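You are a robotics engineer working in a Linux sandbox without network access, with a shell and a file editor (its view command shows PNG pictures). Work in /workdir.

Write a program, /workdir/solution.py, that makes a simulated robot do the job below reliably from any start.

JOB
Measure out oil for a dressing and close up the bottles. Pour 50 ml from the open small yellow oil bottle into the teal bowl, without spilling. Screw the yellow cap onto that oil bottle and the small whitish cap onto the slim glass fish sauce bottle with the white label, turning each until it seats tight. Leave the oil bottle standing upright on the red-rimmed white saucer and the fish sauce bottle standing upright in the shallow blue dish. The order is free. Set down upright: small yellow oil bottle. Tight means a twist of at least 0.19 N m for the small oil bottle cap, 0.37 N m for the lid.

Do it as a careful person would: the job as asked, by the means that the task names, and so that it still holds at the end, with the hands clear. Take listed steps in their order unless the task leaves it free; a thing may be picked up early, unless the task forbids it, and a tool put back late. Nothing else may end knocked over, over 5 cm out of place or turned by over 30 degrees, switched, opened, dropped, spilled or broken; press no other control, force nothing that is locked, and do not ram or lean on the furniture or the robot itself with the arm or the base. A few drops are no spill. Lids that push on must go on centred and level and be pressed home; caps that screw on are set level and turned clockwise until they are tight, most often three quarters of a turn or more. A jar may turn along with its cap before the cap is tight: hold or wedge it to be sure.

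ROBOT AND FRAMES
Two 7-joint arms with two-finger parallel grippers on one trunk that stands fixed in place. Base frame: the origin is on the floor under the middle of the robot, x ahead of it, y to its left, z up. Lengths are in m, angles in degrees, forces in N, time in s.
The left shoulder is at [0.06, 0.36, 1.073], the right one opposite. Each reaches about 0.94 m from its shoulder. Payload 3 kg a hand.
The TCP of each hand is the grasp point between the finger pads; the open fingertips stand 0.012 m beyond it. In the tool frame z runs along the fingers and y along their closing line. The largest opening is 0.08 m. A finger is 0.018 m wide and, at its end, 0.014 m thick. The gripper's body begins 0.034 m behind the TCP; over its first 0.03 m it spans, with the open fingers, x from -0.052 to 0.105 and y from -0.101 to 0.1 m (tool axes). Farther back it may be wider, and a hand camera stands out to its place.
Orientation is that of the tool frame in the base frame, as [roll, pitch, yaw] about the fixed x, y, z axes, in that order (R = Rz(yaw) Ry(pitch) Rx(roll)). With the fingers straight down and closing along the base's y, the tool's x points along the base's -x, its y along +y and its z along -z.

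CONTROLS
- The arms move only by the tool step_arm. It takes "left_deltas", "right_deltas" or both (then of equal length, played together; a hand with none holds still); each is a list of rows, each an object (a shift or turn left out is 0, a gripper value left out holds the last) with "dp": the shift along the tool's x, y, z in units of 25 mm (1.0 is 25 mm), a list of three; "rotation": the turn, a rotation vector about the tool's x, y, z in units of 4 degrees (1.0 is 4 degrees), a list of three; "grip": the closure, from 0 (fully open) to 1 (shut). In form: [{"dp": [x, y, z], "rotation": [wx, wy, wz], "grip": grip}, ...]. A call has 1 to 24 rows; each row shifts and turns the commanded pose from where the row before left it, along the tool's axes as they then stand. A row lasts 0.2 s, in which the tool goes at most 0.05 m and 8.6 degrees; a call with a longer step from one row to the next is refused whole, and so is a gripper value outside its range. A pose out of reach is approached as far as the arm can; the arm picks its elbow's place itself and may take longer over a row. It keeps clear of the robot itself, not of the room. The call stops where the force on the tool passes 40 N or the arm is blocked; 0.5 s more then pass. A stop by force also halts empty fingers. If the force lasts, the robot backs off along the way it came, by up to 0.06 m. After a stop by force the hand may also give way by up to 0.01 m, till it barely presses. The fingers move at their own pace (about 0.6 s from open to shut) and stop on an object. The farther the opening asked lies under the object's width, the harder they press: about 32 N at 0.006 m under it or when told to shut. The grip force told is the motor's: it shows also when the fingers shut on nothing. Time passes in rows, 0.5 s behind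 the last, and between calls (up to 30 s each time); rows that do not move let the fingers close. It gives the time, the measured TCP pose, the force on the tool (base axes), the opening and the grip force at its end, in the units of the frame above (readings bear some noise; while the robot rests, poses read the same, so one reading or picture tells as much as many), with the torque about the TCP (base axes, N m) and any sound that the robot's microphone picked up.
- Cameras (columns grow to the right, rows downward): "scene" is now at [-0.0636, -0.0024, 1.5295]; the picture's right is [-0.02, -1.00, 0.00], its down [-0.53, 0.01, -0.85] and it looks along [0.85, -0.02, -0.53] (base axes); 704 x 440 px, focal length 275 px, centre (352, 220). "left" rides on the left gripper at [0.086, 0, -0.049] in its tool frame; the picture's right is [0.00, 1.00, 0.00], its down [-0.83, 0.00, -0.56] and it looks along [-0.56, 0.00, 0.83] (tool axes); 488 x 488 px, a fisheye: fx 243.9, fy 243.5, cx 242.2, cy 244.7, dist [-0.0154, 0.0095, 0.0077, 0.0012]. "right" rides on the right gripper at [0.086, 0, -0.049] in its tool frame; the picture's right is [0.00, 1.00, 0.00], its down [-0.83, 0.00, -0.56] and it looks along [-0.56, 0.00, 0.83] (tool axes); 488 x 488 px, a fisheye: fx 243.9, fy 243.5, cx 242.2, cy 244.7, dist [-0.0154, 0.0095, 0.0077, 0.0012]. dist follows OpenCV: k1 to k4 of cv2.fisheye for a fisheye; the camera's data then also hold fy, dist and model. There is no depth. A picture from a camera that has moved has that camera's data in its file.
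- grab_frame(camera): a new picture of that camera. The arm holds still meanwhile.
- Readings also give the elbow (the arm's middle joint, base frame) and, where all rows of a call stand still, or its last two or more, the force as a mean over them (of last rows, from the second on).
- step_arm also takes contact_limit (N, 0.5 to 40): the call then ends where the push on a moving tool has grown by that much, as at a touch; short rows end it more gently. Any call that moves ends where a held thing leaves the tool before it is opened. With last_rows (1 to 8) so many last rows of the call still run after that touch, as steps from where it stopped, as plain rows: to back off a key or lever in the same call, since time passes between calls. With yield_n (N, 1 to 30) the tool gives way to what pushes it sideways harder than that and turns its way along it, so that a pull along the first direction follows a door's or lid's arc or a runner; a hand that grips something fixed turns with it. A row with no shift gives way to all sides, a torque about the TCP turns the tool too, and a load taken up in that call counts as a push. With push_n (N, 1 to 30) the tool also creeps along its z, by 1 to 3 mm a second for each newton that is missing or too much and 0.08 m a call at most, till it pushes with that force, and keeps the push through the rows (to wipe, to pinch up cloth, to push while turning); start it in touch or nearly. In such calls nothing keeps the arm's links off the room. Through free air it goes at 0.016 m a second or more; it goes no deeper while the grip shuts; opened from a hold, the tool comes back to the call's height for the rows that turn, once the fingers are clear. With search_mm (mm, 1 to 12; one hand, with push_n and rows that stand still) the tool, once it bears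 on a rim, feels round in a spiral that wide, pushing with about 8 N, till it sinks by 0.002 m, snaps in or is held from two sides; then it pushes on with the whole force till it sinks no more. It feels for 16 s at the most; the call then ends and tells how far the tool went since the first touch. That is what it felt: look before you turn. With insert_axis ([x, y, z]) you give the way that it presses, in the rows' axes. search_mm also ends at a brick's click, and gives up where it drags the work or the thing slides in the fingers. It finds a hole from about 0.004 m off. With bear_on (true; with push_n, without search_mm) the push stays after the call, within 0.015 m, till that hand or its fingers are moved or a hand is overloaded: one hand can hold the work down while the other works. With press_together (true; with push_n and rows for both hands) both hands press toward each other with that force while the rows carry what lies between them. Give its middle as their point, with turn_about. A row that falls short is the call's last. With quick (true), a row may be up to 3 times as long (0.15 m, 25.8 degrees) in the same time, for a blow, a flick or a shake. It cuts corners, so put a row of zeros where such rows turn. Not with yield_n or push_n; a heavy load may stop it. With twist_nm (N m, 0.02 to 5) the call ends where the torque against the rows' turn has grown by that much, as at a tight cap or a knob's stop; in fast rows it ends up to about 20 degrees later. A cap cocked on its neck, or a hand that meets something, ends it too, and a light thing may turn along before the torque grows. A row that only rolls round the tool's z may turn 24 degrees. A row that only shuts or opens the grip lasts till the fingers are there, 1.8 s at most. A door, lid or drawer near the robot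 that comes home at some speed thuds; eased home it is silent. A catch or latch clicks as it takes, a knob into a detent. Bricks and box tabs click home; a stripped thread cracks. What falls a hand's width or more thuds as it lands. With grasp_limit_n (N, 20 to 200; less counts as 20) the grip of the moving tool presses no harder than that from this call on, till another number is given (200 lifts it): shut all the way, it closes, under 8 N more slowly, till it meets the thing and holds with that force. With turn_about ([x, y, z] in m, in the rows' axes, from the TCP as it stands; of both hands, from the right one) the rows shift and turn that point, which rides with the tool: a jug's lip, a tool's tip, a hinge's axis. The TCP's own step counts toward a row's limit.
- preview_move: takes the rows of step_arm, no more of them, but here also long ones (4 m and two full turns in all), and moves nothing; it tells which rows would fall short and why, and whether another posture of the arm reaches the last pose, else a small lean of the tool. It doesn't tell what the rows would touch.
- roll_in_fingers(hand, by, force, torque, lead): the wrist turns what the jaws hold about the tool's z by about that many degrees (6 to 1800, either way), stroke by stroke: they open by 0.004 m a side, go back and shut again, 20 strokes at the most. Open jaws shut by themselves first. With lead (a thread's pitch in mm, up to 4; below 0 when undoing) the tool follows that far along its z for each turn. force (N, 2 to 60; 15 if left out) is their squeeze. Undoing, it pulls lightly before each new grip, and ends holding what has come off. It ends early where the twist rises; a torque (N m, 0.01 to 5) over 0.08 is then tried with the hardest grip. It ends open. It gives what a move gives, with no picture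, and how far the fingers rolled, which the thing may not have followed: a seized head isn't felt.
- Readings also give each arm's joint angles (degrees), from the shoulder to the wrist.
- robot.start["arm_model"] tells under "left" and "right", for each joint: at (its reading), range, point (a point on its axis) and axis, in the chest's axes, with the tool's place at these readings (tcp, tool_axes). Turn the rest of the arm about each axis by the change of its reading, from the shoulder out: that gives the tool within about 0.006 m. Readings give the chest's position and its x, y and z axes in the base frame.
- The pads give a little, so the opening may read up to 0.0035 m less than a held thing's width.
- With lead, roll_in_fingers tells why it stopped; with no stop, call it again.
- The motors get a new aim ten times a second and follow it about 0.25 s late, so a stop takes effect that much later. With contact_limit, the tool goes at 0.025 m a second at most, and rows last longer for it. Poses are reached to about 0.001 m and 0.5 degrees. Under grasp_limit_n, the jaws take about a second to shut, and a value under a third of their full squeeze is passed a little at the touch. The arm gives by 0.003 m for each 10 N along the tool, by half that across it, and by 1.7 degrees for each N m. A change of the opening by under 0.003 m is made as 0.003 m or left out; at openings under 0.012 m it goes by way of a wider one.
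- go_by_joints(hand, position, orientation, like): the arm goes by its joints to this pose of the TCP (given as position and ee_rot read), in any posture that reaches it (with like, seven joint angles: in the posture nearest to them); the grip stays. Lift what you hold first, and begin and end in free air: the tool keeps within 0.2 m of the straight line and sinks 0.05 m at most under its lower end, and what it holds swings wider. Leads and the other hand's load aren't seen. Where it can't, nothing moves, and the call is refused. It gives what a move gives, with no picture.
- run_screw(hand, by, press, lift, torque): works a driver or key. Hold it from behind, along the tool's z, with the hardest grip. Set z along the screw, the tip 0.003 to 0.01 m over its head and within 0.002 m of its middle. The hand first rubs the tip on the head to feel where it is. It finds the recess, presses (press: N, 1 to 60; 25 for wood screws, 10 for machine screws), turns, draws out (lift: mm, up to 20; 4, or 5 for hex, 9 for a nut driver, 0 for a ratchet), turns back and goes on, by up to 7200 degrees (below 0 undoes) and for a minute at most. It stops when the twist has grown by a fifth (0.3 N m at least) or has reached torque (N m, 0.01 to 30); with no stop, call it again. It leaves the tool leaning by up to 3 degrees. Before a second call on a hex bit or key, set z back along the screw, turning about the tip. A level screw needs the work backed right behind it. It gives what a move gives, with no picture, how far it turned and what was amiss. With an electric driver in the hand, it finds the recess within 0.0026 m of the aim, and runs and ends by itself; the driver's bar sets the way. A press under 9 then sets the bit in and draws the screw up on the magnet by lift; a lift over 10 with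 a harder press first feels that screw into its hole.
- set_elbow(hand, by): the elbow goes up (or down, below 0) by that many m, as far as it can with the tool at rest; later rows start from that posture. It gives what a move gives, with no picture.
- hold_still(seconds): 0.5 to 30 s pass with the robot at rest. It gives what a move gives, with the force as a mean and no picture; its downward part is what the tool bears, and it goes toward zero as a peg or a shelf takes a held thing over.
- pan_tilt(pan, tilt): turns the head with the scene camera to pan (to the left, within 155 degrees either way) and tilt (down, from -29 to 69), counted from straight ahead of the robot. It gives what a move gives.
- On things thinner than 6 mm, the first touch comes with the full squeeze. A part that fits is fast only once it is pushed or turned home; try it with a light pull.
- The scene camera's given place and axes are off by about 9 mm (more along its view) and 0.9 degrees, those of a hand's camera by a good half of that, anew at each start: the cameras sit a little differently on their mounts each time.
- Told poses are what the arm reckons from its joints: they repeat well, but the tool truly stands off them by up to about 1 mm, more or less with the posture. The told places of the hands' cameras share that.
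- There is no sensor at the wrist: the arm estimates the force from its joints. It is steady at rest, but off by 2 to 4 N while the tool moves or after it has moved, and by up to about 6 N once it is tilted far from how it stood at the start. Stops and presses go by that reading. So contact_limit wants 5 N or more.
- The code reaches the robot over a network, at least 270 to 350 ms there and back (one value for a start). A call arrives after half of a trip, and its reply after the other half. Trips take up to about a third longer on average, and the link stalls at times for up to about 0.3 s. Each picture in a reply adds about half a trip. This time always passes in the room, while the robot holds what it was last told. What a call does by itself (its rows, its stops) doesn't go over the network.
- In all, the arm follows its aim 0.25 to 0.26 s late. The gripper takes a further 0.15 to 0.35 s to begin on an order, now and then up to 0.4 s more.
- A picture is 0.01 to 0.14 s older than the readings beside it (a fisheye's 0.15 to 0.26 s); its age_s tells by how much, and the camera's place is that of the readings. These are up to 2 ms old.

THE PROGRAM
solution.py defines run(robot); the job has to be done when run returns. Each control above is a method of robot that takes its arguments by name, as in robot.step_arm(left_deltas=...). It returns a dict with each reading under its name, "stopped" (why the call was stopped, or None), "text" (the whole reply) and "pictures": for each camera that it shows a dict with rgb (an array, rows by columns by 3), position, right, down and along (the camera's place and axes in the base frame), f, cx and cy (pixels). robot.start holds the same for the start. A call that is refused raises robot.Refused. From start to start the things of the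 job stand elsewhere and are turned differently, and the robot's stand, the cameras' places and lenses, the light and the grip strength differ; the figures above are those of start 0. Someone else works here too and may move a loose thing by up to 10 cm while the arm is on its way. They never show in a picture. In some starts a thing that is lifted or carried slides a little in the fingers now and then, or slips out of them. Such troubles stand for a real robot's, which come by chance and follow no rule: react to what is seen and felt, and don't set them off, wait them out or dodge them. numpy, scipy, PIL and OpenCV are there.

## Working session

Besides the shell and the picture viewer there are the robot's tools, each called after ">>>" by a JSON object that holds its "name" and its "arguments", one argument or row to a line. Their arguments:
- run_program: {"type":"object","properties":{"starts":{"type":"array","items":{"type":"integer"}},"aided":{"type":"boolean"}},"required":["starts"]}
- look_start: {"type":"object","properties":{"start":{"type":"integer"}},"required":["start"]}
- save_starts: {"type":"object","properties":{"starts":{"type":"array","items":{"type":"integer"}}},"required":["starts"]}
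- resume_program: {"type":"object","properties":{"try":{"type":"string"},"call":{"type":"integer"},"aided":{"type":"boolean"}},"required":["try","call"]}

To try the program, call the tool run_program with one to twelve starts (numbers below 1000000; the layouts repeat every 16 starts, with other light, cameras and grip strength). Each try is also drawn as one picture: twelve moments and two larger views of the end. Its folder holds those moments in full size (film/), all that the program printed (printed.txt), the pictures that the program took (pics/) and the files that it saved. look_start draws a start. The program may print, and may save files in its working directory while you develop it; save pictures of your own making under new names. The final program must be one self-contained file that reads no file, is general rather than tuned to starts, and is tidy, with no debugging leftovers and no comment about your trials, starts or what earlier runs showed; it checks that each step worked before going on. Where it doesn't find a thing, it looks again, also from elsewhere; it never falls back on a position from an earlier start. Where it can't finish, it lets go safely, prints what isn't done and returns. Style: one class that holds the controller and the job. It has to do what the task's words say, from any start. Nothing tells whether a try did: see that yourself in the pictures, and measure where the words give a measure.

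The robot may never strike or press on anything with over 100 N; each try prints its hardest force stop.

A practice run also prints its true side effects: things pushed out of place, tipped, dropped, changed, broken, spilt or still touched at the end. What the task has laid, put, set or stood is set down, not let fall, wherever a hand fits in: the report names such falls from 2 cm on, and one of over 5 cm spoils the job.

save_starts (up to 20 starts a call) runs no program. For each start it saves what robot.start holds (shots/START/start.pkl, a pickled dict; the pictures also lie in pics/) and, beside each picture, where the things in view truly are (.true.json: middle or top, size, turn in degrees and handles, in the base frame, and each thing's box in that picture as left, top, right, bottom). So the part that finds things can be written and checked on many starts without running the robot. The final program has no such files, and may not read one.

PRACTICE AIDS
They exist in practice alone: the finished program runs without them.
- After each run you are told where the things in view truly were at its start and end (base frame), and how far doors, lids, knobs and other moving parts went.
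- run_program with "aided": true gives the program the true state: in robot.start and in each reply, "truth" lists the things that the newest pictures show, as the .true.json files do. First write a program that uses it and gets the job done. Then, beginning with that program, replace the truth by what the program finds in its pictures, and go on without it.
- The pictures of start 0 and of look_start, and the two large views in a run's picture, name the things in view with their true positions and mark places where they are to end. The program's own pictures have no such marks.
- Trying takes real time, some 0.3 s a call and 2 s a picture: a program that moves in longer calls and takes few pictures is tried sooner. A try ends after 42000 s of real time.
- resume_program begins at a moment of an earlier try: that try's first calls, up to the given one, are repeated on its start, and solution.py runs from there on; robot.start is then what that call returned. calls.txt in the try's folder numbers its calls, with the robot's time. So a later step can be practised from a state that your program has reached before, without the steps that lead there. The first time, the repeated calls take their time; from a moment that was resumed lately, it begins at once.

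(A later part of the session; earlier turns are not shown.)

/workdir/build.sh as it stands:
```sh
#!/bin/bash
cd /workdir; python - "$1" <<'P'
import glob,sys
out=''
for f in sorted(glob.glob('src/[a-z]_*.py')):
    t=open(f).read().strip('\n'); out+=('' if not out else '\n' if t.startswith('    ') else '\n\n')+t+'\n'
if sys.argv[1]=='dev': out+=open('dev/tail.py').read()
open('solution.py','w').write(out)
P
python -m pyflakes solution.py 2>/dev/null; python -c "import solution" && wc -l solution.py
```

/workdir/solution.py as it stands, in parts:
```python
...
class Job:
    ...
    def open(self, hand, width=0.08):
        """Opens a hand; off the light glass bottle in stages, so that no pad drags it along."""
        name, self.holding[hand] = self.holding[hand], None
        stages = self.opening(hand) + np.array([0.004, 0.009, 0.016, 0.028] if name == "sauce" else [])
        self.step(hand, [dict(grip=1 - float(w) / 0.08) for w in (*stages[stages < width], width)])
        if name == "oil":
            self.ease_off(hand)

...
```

>>> {"name": "resume_program", "arguments": {
  "try": "041_start411",
  "call": 68,
  "aided": true
}}

```text
start 411: the program ran to its end; ended at 118 s after 13 calls; force stops 0; side effects: none; picture: runs/042_start411/film.png
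truly, at the start (base frame, m): fish sauce bottle middle [0.509, 0.324, 1.004], turned -96.0 degrees; shallow dish middle [0.798, 0.268, 0.935], turned -128.0 degrees; small oil bottle middle [0.49, 0.625, 1.043], turned -9.0 degrees; cheese bowl middle [0.655, 0.391, 0.948], turned 121.0 degrees; saucer middle [0.49, 0.842, 0.927], turned -64.0 degrees; tall tub lid middle [0.695, 0.708, 1.196], turned -50.0 degrees; mug middle [0.687, 0.692, 1.541], turned 120.0 degrees; small oil bottle cap middle [0.385, 0.564, 0.927], turned -50.0 degrees; wine glass middle [0.55, 0.88, 1.575], turned -50.0 degrees
truly, at the end (base frame, m): fish sauce bottle middle [0.509, 0.324, 1.004], turned -96.0 degrees; shallow dish middle [0.798, 0.268, 0.935], turned -128.0 degrees; small oil bottle middle [0.486, 0.628, 1.043], turned 36.0 degrees; cheese bowl middle [0.655, 0.391, 0.948], turned 121.0 degrees; saucer middle [0.49, 0.842, 0.927], turned -64.0 degrees; tall plastic tub middle [0.695, 0.708, 1.056], turned -50.0 degrees; tall tub lid middle [0.695, 0.708, 1.196], turned -50.0 degrees; lid middle [0.568, 0.286, 0.929], turned -50.0 degrees; annatto tub middle [0.837, 0.572, 1.163], turned -50.0 degrees; annatto tub lid middle [0.837, 0.572, 1.191], turned -50.0 degrees; colander middle [0.537, 0.601, 0.606], turned -50.0 degrees; storage box middle [0.898, 0.499, 1.025], turned -50.0 degrees; storage box lid middle [0.898, 0.499, 1.134], turned -50.0 degrees
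```

```bash
cd /workdir; cut -c1-170 runs/042_start411/log.txt; ./build.sh
```

```text
69 step_ l t91.5 w101 [0.468, 0.578, 1.0095] F [0.8, -1.4, -0.5] Tz 0.19 -0.11 g 0.08 0.1 q [-13, -4, 7, 157, -113, 78, -24]   
70 pic left
  FIT oil [-5.8 -2.3] 0.57
  FIT oil [-5.8 -2.4] 0.58
71 step_ l t93.7 w129 [0.4835, 0.6188, 1.0099] F [0.3, -2.1, -1.2] Tz 0.14 -0.11 g 0.08 0.0 q [-16, -1, 3, 153, -120, 75, -24]   
72 step_ l t96.4 w103 [0.4832, 0.6183, 1.01] F [0.2, -2.3, -1.1] Tz 0.23 -0.12 g 0.0618 22.1 q [-16, -1, 3, 153, -120, 75, -24] {'grasp_limit_n': 28}  
73 hold_ l t103.3 w18 [0.4832, 0.6183, 1.01] F [-0.2, -2.3, -1.2] Tz 0.16 -0.12 g 0.0618 22.4 q [-16, -1, 3, 153, -120, 75, -24] {'seconds': 6}  
73 hold_ r t103.3 w18 [0.3983, -0.1461, 1.3399] F [-1.4, -0.1, 0.7] Tz -0.12 0.16 g 0.08 0.0 q [27, -33, 0, 116, 12, 84, -40] {'seconds': 6}  
74 step_ l t104.5 w4 [0.4832, 0.6183, 1.01] F [0.2, -2.2, -1.2] Tz 0.18 -0.12 g 0.0798 0.1 q [-16, -1, 3, 153, -120, 75, -24]   
75 step_ l t106.2 w4 [0.4835, 0.6185, 1.0023] F [1.6, -2.1, -1.7] Tz 0.11 -0.12 g 0.0798 0.2 q [-16, 0, 3, 153, -120, 76, -23]   
76 step_ l t107.6 w3 [0.4694, 0.5791, 1.0366] F [0.7, -2.4, -1.1] Tz 0.17 -0.08 g 0.0798 0.0 q [-13, -9, 6, 158, -113, 75, -29]   
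77 pic left
    TRUTH MOVED oil [0.49, 0.624, 1.044] [0.486, 0.628, 1.043] 0
  FIT oil [0.1 0.2] 0.83
  FIT oil [0.1 0.2] 0.83
  LEVEL 0.1636 0.14
GAUGE 575.6 poured 0.0 30.2
78 hold_ l t112.1 w8 [0.4694, 0.5793, 1.0367] F [0.3, -2.6, -1.1] Tz 0.12 -0.01 g 0.0798 0.0 q [-13, -9, 6, 158, -113, 75, -29] {'seconds': 3}  
78 hold_ r t112.1 w8 [0.3983, -0.1461, 1.3399] F [-0.4, 0.3, 0.9] Tz -0.01 0.12 g 0.08 0.1 q [27, -33, 0, 116, 12, 84, -40] {'seconds': 3}  
79 step_ l t113.2 w3 [0.4711, 0.5855, 1.0371] F [0.8, -0.2, -1.7] Tz 0.08 -0.05 g 0.0798 0.1 q [-14, -9, 5, 157, -115, 75, -28]   
80 pic left
  FIT oil [0.2 0.1] 0.91
  FIT oil [0.2 0.1] 0.91
  LEVEL 0.1639 0.16
GAUGE 576.6 poured 0.0 30.2
81 hold_ l t117.6 w8 [0.471, 0.5857, 1.0368] F [0.3, -0.4, -1.4] Tz 0.08 -0.02 g 0.0798 0.1 q [-14, -9, 5, 157, -115, 75, -28] {'seconds': 3}  
81 hold_ r t117.6 w8 [0.3983, -0.1461, 1.3399] F [-0.2, -0.3, -0.5] Tz -0.02 0.08 g 0.08 0.1 q [27, -33, 0, 116, 12, 84, -40] {'seconds': 3}  
1646 solution.py
```

```bash
cd /workdir; sed -n '76,$p' src/a_geom.py; cat src/b_fit.py src/c_find.py; awk 'length>130' solution.py | wc -l
```

```text
def gap(a, b):
    """Level distance between two places."""
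    return float(np.hypot(a[0] - b[0], a[1] - b[1]))


def at_height(place, z):
    return np.array([place[0], place[1], z])


def seat(name, foot):
    """Where the rim of a cap lies that is set on its bottle."""
    return foot + (HEIGHT[name] - SEATED) * UP


def side_axes(heading):
    """Tool axes with level fingers along the heading and the camera on top."""
    return np.column_stack([UP, towards(heading - 90), towards(heading)])


def side_pose(foot, heading, height, back=0.003):
    """Pose of level fingers that point at a bottle and stop short of its axis."""
    return foot + height * UP - back * towards(heading), side_axes(heading)


def down_axes(heading, lean=0.0):
    """Tool axes with the fingers down, leaning forward, and the camera facing the heading."""
    axes = np.column_stack([-towards(heading), towards(heading + 90), -UP])
    return axes @ turn([0.0, -lean, 0.0])


def between(a, b, count):
    """So many evenly spaced poses after pose a, up to pose b."""
    shares = np.arange(1, count + 1)[:, None] / count
    return list(zip(a[0] + shares * (b[0] - a[0]), a[1] @ turn(shares * turn_between(a[1], b[1]))))


def spaced(poses, count):
    """A path through the poses with each leg cut into so many pieces."""
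    return poses[:1] + [pose for a, b in zip(poses, poses[1:]) for pose in between(a, b, count)]


# ---------------------------------------------------------------- pictures

def project(pic, points):
    """Pixels (column, row) of points in a picture."""
    v = (np.asarray(points) - pic["position"]) @ pic["axes"].T
    x, y, z = v[..., 0], v[..., 1], v[..., 2]
    if "dist" in pic:
        r = np.hypot(x, y) + 1e-12
        angle = np.arctan2(r, z)
        k, a2 = pic["dist"], angle * angle
        scale = angle * (1 + a2 * (k[0] + a2 * (k[1] + a2 * (k[2] + a2 * k[3])))) / r
    else:
        scale = 1 / np.maximum(z, 1e-3)
    return np.stack([pic["cx"] + pic["f"] * x * scale, pic["cy"] + pic.get("fy", pic["f"]) * y * scale], -1)


def sample(layer, pixels):
    """Values of a one-channel image at pixels; 0 outside."""
    return map_coordinates(layer, [pixels[..., 1], pixels[..., 0]], order=1)


def in_tool_frame(raw, offset=np.zeros(3)):
    """A hand camera's picture with its place given in the tool frame."""
    return dict(raw, position=CAMERA_AT + offset, axes=CAMERA_AXES)


def camera_offset(raw, opening):
    """How far a hand camera sits off its nominal place, from the edges of the black finger pads.

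    Returns the offset in the tool frame and the contrast found along those edges.
    """
    pic = in_tool_frame(raw)
    light = cv2.GaussianBlur(np.log(raw["rgb"].mean(2) + 10), (0, 0), 0.8)
    run = np.linspace(0.002, 0.015, 12)[:, None]
    corner = np.array([0.009, opening / 2 + 0.0092, -0.006])
    edges = np.vstack([corner + run * [0, 0.01, 1], corner + run * [-1, -0.045, 0]])
    outward = np.repeat([[0, 0.0008, 0], [0, 0.0006, -0.0006]], len(run), 0)
    edges, outward = (np.vstack([a, a * [1, -1, 1]]) for a in (edges, outward))

    def contrast(shifts):
        shifts = np.atleast_2d(shifts)[:, None]
        points = edges - shifts[..., :3] + np.cross(shifts[..., 3:] * 10 * CAMERA_AXES[2], edges)
        step = sample(light, project(pic, points + outward)) - sample(light, project(pic, points - outward))
        return step.mean(1)

    span = np.arange(-0.014, 0.0141, 0.001)
    grid = np.stack(np.meshgrid(span, span, 2.2 * span), -1).reshape(-1, 3) @ np.c_[CAMERA_AXES, np.zeros(3)]
    best = descend(lambda x: -contrast(x)[0], grid[contrast(grid).argmax()], 0.0006)
    return best[:3], float(contrast(best)[0])


def descend(cost, start, step):
    """Local minimum of a cost near start."""
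    start = np.asarray(start, float)
    simplex = start + np.vstack([np.zeros(len(start)), np.diag(np.broadcast_to(step, start.shape))])
    options = dict(initial_simplex=simplex, xatol=2e-5, fatol=1e-4)
    return minimize(cost, start, method="Nelder-Mead", options=options).x


def placed(raw, offset=None):
    """A picture with its axes as a matrix and its place corrected by a tool-frame offset."""
    axes = Rotation.from_matrix(np.array([raw["right"], raw["down"], raw["along"]])).as_matrix()
    position = np.array(raw["position"], float)
    if offset is not None:
        position += axes.T @ CAMERA_AXES @ offset
    return dict(raw, position=position, axes=axes)
def flanks(profile, foot, axis, eye, heights):
    """Points and outward normals on the two side outlines of a turned shape as seen from eye."""
    radius = np.interp(heights, *profile)
    slope = (np.interp(heights + 0.001, *profile) - np.interp(heights - 0.001, *profile)) / 0.002
    rise = (eye - foot) @ axis
    out = eye - foot - rise * axis
    far = np.linalg.norm(out)
    cos = np.clip((radius + slope * (rise - heights)) / far, -0.98, 0.98)[:, None]
    across = np.sqrt(1 - cos ** 2) * np.cross(axis, out / far)
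    radial = np.vstack([cos * out / far + across, cos * out / far - across])
    heights, radius, slope = (np.tile(a, 2)[:, None] for a in (heights, radius, slope))
    return foot + heights * axis + radius * radial, unit(radial - slope * axis)


def ring(centre, radius, angles):
    """Points and outward normals on a level circle, at angles in degrees."""
    radial = np.column_stack([np.cos(np.radians(angles)), np.sin(np.radians(angles)), 0 * angles])
    return centre + radius * radial, radial


def fit_outline(pic, layer, outline, start, reach, floor):
    """Fits outline(x) -> (points, normals) to the places where a layer drops off outward.

    Edges are sought within the given reaches in pixels, one after the other; a drop below floor
    is no edge. Returns x and the share of the outline that lies on an edge.
    """
    start = np.asarray(start, float)
    x, share = start, 0.0
    for pixels in reach:
        points, normals = outline(x)
        at = project(pic, points)
        way = unit(project(pic, points + 0.0003 * normals) - at)
        steps = np.arange(-pixels - 1.5, pixels + 1.6, 0.25)
        values = sample(layer, at[:, None] + steps[:, None] * way[:, None])
        drop = values[:, :-12] - values[:, 12:]
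        steps = steps[6:-6]
        peak = np.argmax(drop * (1 - 0.3 * (steps / pixels) ** 2), 1)
        height = drop[np.arange(len(peak)), peak]
        weight = np.clip(drop - 0.6 * height[:, None], 1e-9, None) * (abs(steps - steps[peak, None]) <= 2)
        edge = at + way * ((weight @ steps) / weight.sum(1))[:, None]
        shown = sample(pic["shown"], edge) > 0.5
        seen = shown & (height > floor)
        if seen.sum() < 2 * len(x) + 2:
            return x, 0.0

        def misfit(v):
            off = ((project(pic, outline(v)[0]) - edge) * way).sum(1)
            return np.r_[off[seen], (v - start) * 5]

        result = least_squares(misfit, x, loss="cauchy", f_scale=max(0.6, pixels / 5), x_scale=0.001)
        x, share = result.x, np.sum(abs(result.fun[:seen.sum()]) < 1.5) / max(shown.sum(), 0.65 * len(shown))
    return x, share
def ramp(value, low, high):
    return np.clip((value - low) / (high - low), 0, 1)


def shown_area(pic):
    """Where a picture shows the room, and not the lens's border or the gripper's body."""
    rows, cols = np.indices(pic["rgb"].shape[:2])
    shown = (cols > 3) & (cols < cols.max() - 3) & (rows > 3) & (rows < rows.max() - 3)
    if "dist" in pic:
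        shown &= np.hypot(cols - pic["cx"], rows - pic["cy"]) < 262
        shown &= rows < 425 - 0.0011 * (cols - pic["cx"]) ** 2
    return shown


def colour_cast(pic):
    """A camera's colour cast, from the plain tones in a wide view of the kitchen."""
    rgb = cv2.GaussianBlur(pic["rgb"].astype(np.float32), (0, 0), 1.0)[shown_area(pic)] + 4
    cast = np.ones(3)
    for _ in range(3):
        even = rgb / cast
        plain = rgb[(even.min(1) > 0.62 * even.max(1)) & (rgb.min(1) > 60) & (rgb.max(1) < 240)]
        if len(plain) > 2000:
            cast = np.median(plain / plain.mean(1, keepdims=True), 0) / [1.04, 1.0, 0.96]
    return cast.astype(np.float32)


def with_layers(pic, cast):
    """Adds to a picture one image per colour of interest, and where it shows the room at all."""
    rgb = (cv2.GaussianBlur(pic["rgb"].astype(np.float32), (0, 0), 0.7) + 4) / cast
    r, g, b = np.moveaxis(rgb, 2, 0)
    yellow = (np.minimum(r, g) - b) / np.maximum(r, g)
    red = (r - g) / r
    light = np.log(rgb.min(2))
    cream = yellow - 2 * red + 0.2 * light
    window = 2 * int(np.clip(14 / (pic["position"][2] - COUNTER), 25, 100)) + 1
    evenness = rgb.min(2) / rgb.max(2)
    plain = ramp(evenness, 0.6, 0.75)

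    def over_around(layer, window=window):
        return layer - cv2.medianBlur(np.clip(64 * layer - 128, 0, 255).astype(np.uint8), window) / np.float32(64) - 2

    pale = ramp(over_around(light), 0.03, 0.3) * plain
    creamy = ramp(over_around(4 * cream + 1, window // 4 * 2 + 1), 0.1, 0.45) * ramp(evenness, 0.55, 0.65)
    paper = ramp(over_around(light - 3 * np.clip((r - b) / r, 0, 0.25)), 0.12, 0.4) * plain
    brown = ramp(red, 0.16, 0.27) * ramp((g - b) / r, 0.06, 0.11) * ramp(yellow, 0.45, 0.3)
    crimson = ramp(red, 0.28, 0.4) * ramp(yellow, 0.2, 0.12)
    rim = cv2.morphologyEx(red, cv2.MORPH_TOPHAT, np.ones((7, 7), np.uint8))
    layers = dict(
        yellow=yellow, red=red, light=light, pale=pale, dark=-0.3 * np.log(r) - 0.7 * np.log(g),
        cream=cream, whitish=(pale + creamy) / 2,
        oil=ramp(yellow, 0.25, 0.5),
        teal=ramp((g - r) / g, 0.12, 0.4) * ramp((b - g) / g, 0.25, 0.1) * ramp(b / g, 0.55, 0.75),
        blue=ramp((b - r) / b, 0.15, 0.45) * ramp((b - g) / b, 0.08, 0.22),
        rim=ramp(cv2.dilate(rim, np.ones((3, 3), np.uint8)), 0.04, 0.2),
        body=np.max([pale, paper, brown, crimson], 0),
        streak=ramp(cv2.dilate(cv2.morphologyEx(light, cv2.MORPH_TOPHAT, np.ones((13, 13), np.uint8)), None), 0.1, 0.4),
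        shown=shown_area(pic).astype(np.float32))
    return dict(pic, **layers)


def without(pic, balls):
    """A picture in which the parts that these balls cover count as not shown."""
    shown = pic["shown"].copy()
    circle = ring(np.zeros(3), 1.0, np.arange(0, 360, 20))[0][:, :2]
    for ball in balls:
        sight = ball[:3] - pic["position"]
        if sight @ pic["axes"][2] > 1.5 * ball[3] and unit(sight) @ pic["axes"][2] > 0.2:
            across = unit(np.cross(sight, pic["axes"][0]))
            outline = ball[:3] + ball[3] * circle @ [across, np.cross(unit(sight), across)]
            cv2.fillConvexPoly(shown, np.round(project(pic, outline)).astype(np.int32), 0.0)
    return dict(pic, shown=shown)


def pattern(name):
    """What marks a thing: (layer, weight, points as [sideways, away from the viewer, up])."""
    radius, height = RADIUS[name], HEIGHT[name]

    def disc(r, z, count=12):
        return ring(z * UP, r, np.arange(count) * 360 / count + 10)[0]

    def upright(sideways, heights):
        return np.array([[s, 0, z] for s in sideways for z in heights])

    if name in ("bowl", "dish"):
        layer = "teal" if name == "bowl" else "blue"
        inside = np.vstack([disc(radius - 0.007, height), disc(0.03, height, 6)])
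        outside = np.vstack([disc(radius + 0.009, height)[:6], disc(radius + 0.009, 0.5 * height)[[6, 11]]])
        return [(layer, 1, inside), (layer, -1, outside)]
    if name == "saucer":
        return [("rim", 0.9, disc(radius - 0.001, height, 20)),
                ("rim", -0.45, disc(radius - 0.022, height)), ("rim", -0.45, disc(radius + 0.022, height)),
                ("pale", 0.5, disc(radius - 0.012, 0.7 * height)), ("pale", -0.6, disc(radius + 0.012, 0.7 * height))]
    if name == "oil":
        return [("oil", 0.6, upright([-0.025, 0.025], [0.02, 0.06, 0.1, 0.15])),
                ("oil", -0.8, upright([-0.047, 0.047], [0.02, 0.06, 0.1, 0.15])),
                ("oil", 0.25, disc(0.022, 0)[7:11]), ("oil", -0.4, disc(0.047, 0)[7:11]),
                ("oil", 0.15, upright([0], [0.2, 0.238])), ("oil", -0.2, upright([-0.028, 0.028], [0.235]))]
    if name == "sauce":
        heights = [0.012, 0.024, 0.036, 0.048, 0.06]
        label = np.vstack([upright([-0.012, 0.012], heights) - [0, 0.017, 0], upright([0], heights) - [0, radius, 0]])
        return [("body", 0.8, label), ("body", -1, upright([-0.033, 0.033], heights)),
                ("body", -0.3, disc(0.034, 0)[7:11]), ("body", -0.2, upright([-0.005, 0.005], [0.1, 0.11, 0.12])),
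                ("streak", 0.4, disc(COLLAR, 0.15)[6:]), ("streak", -0.4, upright([-0.026, 0.026], [0.14, 0.155]))]
    layer = "oil" if name == "oil cap" else "whitish"
    inside = np.vstack([disc(0.55 * radius, height, 6), upright([-0.5 * radius, 0.5 * radius], [0.003])])
    outside = np.vstack([disc(radius + 0.009, height)[:6], disc(radius + 0.009, 0)[6:]])
    return [(layer, 1, inside), (layer, -1.5, outside)]


def likeness(pic, name, feet):
    """How well a thing standing at each of these places matches a picture, and how fully it is in view (0 to 1)."""
    away = unit((feet - pic["position"]) * [1, 1, 0])
    axes = np.stack([np.cross(away, UP), away, np.broadcast_to(UP, away.shape)], 1)
    score, shown = 0, []
    for layer, weight, points in pattern(name):
        pixels = project(pic, feet[:, None] + points @ axes)
        seen = sample(pic["shown"], pixels)
        score = score + weight * (sample(pic[layer], pixels) * seen + 0.3 * (1 - seen)).mean(1)
        shown.append(seen)
    return score, ramp(np.hstack(shown).mean(1), 0.6, 0.95)


def grid_around(place, reach, step):
    """Places on a level grid, up to a distance from a place."""
    span = step * np.arange(-int(reach / step), int(reach / step) + 1)
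    grid = np.stack(np.meshgrid(span, span, [0.0]), -1).reshape(-1, 3)
    return place + grid[np.linalg.norm(grid, axis=1) <= reach]


def fit_place(pic, name, foot):
    """The foot of a thing from its outline in a close view, and the share of that outline that was found."""
    if name == "sauce":
        return fit_glass_bottle(pic, foot)
    eye, radius, height = pic["position"], RADIUS[name], HEIGHT[name]
    away = heading_of(foot - eye)

    def outline(x):
        base = np.r_[x, foot[2]]
        if name == "oil":
            heights = np.r_[np.arange(0.02, 0.166, 0.004), np.arange(0.176, 0.216, 0.004)]
            return flanks((SHAPES["oil"][0], np.add(SHAPES["oil"][1], 0.0004)), base, UP, eye, heights)
        if name == "saucer":
            return ring(base + height * UP, radius - 0.003, np.arange(0, 360, 6))
        if name in ("bowl", "dish"):
            return ring(base + (height - 0.001) * UP, radius, away + np.arange(-100, 101, 4))
        parts = [ring(base + (height - 0.001) * UP, radius - 0.0005, away + np.arange(-80, 81, 8)),
                 ring(base, radius, away + np.arange(100, 261, 8)),
                 flanks(SHAPES[name], base, UP, eye, np.linspace(0.002, height - 0.002, 6))]
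        return tuple(np.vstack(part) for part in zip(*parts))

    layer, floor = {"oil": ("yellow", 0.1), "oil cap": ("yellow", 0.1), "sauce cap": ("cream", 0.04),
                    "saucer": ("light", 0.15), "bowl": ("teal", 0.3), "dish": ("blue", 0.3)}[name]
    pixels = np.clip(0.007 * pic["f"] / np.linalg.norm(foot + height / 2 * UP - eye), 5, 16)
    x, share = fit_outline(pic, pic[layer], outline, foot[:2], (pixels, 5, 3), floor)
    return np.r_[x, foot[2]], share


def fit_glass_bottle(pic, foot):
    """The foot of the fish sauce bottle from the edges of its glass and its collar or cap, and how clear these are."""
    eye = pic["position"]
    front = heading_of(eye - foot) + np.linspace(-60, 60, 13)

    def arc(height, radius, angles, way):
        return ring(foot + height * UP, radius, angles)[0], np.tile(way * UP, (len(angles), 1))

    def band(top, angles):
        return [flanks(([0, 1], [COLLAR, COLLAR]), foot, UP, eye, np.linspace(0.1487, top - 0.001, 10)),
                arc(0.148, COLLAR, front, -1), arc(top, COLLAR, angles, 1)]

    glass = [flanks(GLASS_EDGE, foot, UP, eye, np.arange(0.01, 0.14, 0.004)), arc(0.009, RADIUS["sauce"], front, -1)]

    def steps(parts, shifts):
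        points, normals = (np.vstack(part) for part in zip(*parts))
        way = 1.3 * unit(project(pic, points + 0.0003 * normals) - project(pic, points))
        at = project(pic, points + shifts[:, None])
        seen = sample(pic["shown"], at)
        return [(sample(pic[layer], at - way) - sample(pic[layer], at + way)) * seen for layer in ("light", "yellow", "red")]

    def clarity(shifts):
        bright = [np.tanh((light + 2 * abs(yellow) - 3 * red) / 0.3).mean(1)
                  for light, yellow, red in (steps(band(0.1527, front), shifts), steps(band(0.1705, front + 180), shifts))]
        light, yellow, _ = steps(glass, shifts)
        return np.maximum(*bright) + np.tanh(np.hypot(light, 2 * yellow) / 0.2).mean(1)

    coarse = grid_around(np.zeros(3), 0.012, 0.0008)
    scores = clarity(coarse)
    fine = grid_around(coarse[scores.argmax()], 0.001, 0.0002)
    best = clarity(fine)
    return foot + fine[best.argmax()], float(best.max() - np.median(scores))


def neck_shift(pic, name, foot):
    """How far a bottle's thread, seen from above, lies to the side of where it is expected."""
    eye, top, radius = pic["position"], HEIGHT[name], SHAPES[name][1][-1]
    parts = [flanks(([0, 1], [radius + 0.0004] * 2), foot, UP, eye, top - np.linspace(0.002, 0.012, 10)),
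             ring(foot + (top - 0.001) * UP, radius - 0.0003, heading_of(foot - eye) + np.r_[-90:-29:10, 30:91:10])]
    points, normals = (np.vstack(part) for part in zip(*parts))
    shifts = np.arange(-0.007, 0.0071, 0.0001)[:, None] * unit(np.cross(UP, foot - eye))
    pixels = project(pic, shifts[:, None, None] + points + np.arange(-0.002, 0.0026, 0.0005)[:, None, None] * normals)
    if name == "oil":
        change = -np.diff(sample(pic["yellow"], pixels), axis=1)
    else:
        change = np.tanh(abs(np.diff(sample(pic["light"], pixels), axis=1)) / 0.12)
    return shifts[np.argmax(change.mean(2) @ [0.2, 0.2, 0.6, 1, 1, 0, -1, -1, -1])]


def cap_slide(pic, cap):
    """How far a cap has slid down in the fingers, from a picture that is placed in the tool frame."""
    around = np.arange(-60, 61, 6)
    points = np.vstack([ring(CAP_GRIP * UP, RADIUS[cap], around)[0],
                        ring((CAP_GRIP - HEIGHT[cap]) * UP, RADIUS[cap] - 0.001, 180 + around)[0]])
    slides = np.arange(-0.003, 0.011, 0.0002)
    pixels = project(pic, points + slides[:, None, None] * UP)
    light, yellow = (sample(pic[layer], pixels + [0, 1.3]) - sample(pic[layer], pixels - [0, 1.3]) for layer in ("dark", "yellow"))
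    return float(slides[np.tanh(np.hypot(light, 2 * yellow) / 0.2).mean(1).argmax()])


def find_edge(pics, behind):
    """The worktop's front edge, before the given places: its inward direction and its distance."""
    middle = np.mean(behind, 0)
    offsets, sideways = np.arange(-0.42, 0, 0.003), np.linspace(-0.3, 0.3, 41)

    def strength(heading):
        line = middle + offsets[:, None, None] * towards(heading) + sideways[:, None] * towards(heading + 90)
        rows = []
        for pic in pics:
            pixels = project(pic, line)
            seen = sample(pic["shown"], pixels) > 0.9
            colour = np.stack([sample(pic["light"], pixels), 3 * sample(pic["yellow"], pixels)])
            step = (np.roll(colour, 1, 1) - np.roll(colour, -1, 1)) * (np.roll(seen, 1, 0) & np.roll(seen, -1, 0))
            rows.append(np.linalg.norm(np.clip(step, -0.3, 0.3).mean(2), axis=0))
        total = np.mean([cv2.dilate(row[:, None], np.ones((3, 1)))[:, 0] for row in rows], 0)
        total[[0, 1, -2, -1]] = 0
        return total * (offsets < np.min((behind - middle) @ towards(heading)) - 0.02)

    heading = max(heading_of(middle) + np.arange(-45, 46), key=lambda h: np.sort(strength(h))[-12:].sum())
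    profile = strength(heading)
    last = np.flatnonzero(profile > 0.45 * profile.max())[-1]
    return towards(heading), float(middle @ towards(heading) + offsets[last] - 0.006)
6
```

```bash
cd /workdir; wc -l solution.py; cp solution.py /tmp/sol_before.py; ./build.sh; cmp solution.py /tmp/sol_before.py && echo same; python3 -c "import ast;ast.parse(open('solution.py').read())"; grep -n "open(\|pickle\|import " solution.py
```

```text
1646 solution.py
1646 solution.py
same
1:import warnings
2:from collections import Counter
3:from functools import partial
5:import cv2
6:import numpy as np
7:from scipy.ndimage import map_coordinates
8:from scipy.optimize import least_squares, minimize
9:from scipy.spatial.distance import cdist
10:from scipy.spatial.transform import Rotation
1102:    def open(self, hand, width=0.08):
1136:            self.open(hand)
1149:                self.open(hand, width)
1155:                self.open(hand)
1358:        self.open(hand)
1422:        self.open(plan["hand"])
1483:        self.open(hand, 2 * RADIUS[cap] + play)
1551:            self.open(hand, 2 * RADIUS[CAP[name]] + 0.011)
1582:            self.open(hand, 2 * RADIUS[CAP[name]] + 0.011)
```

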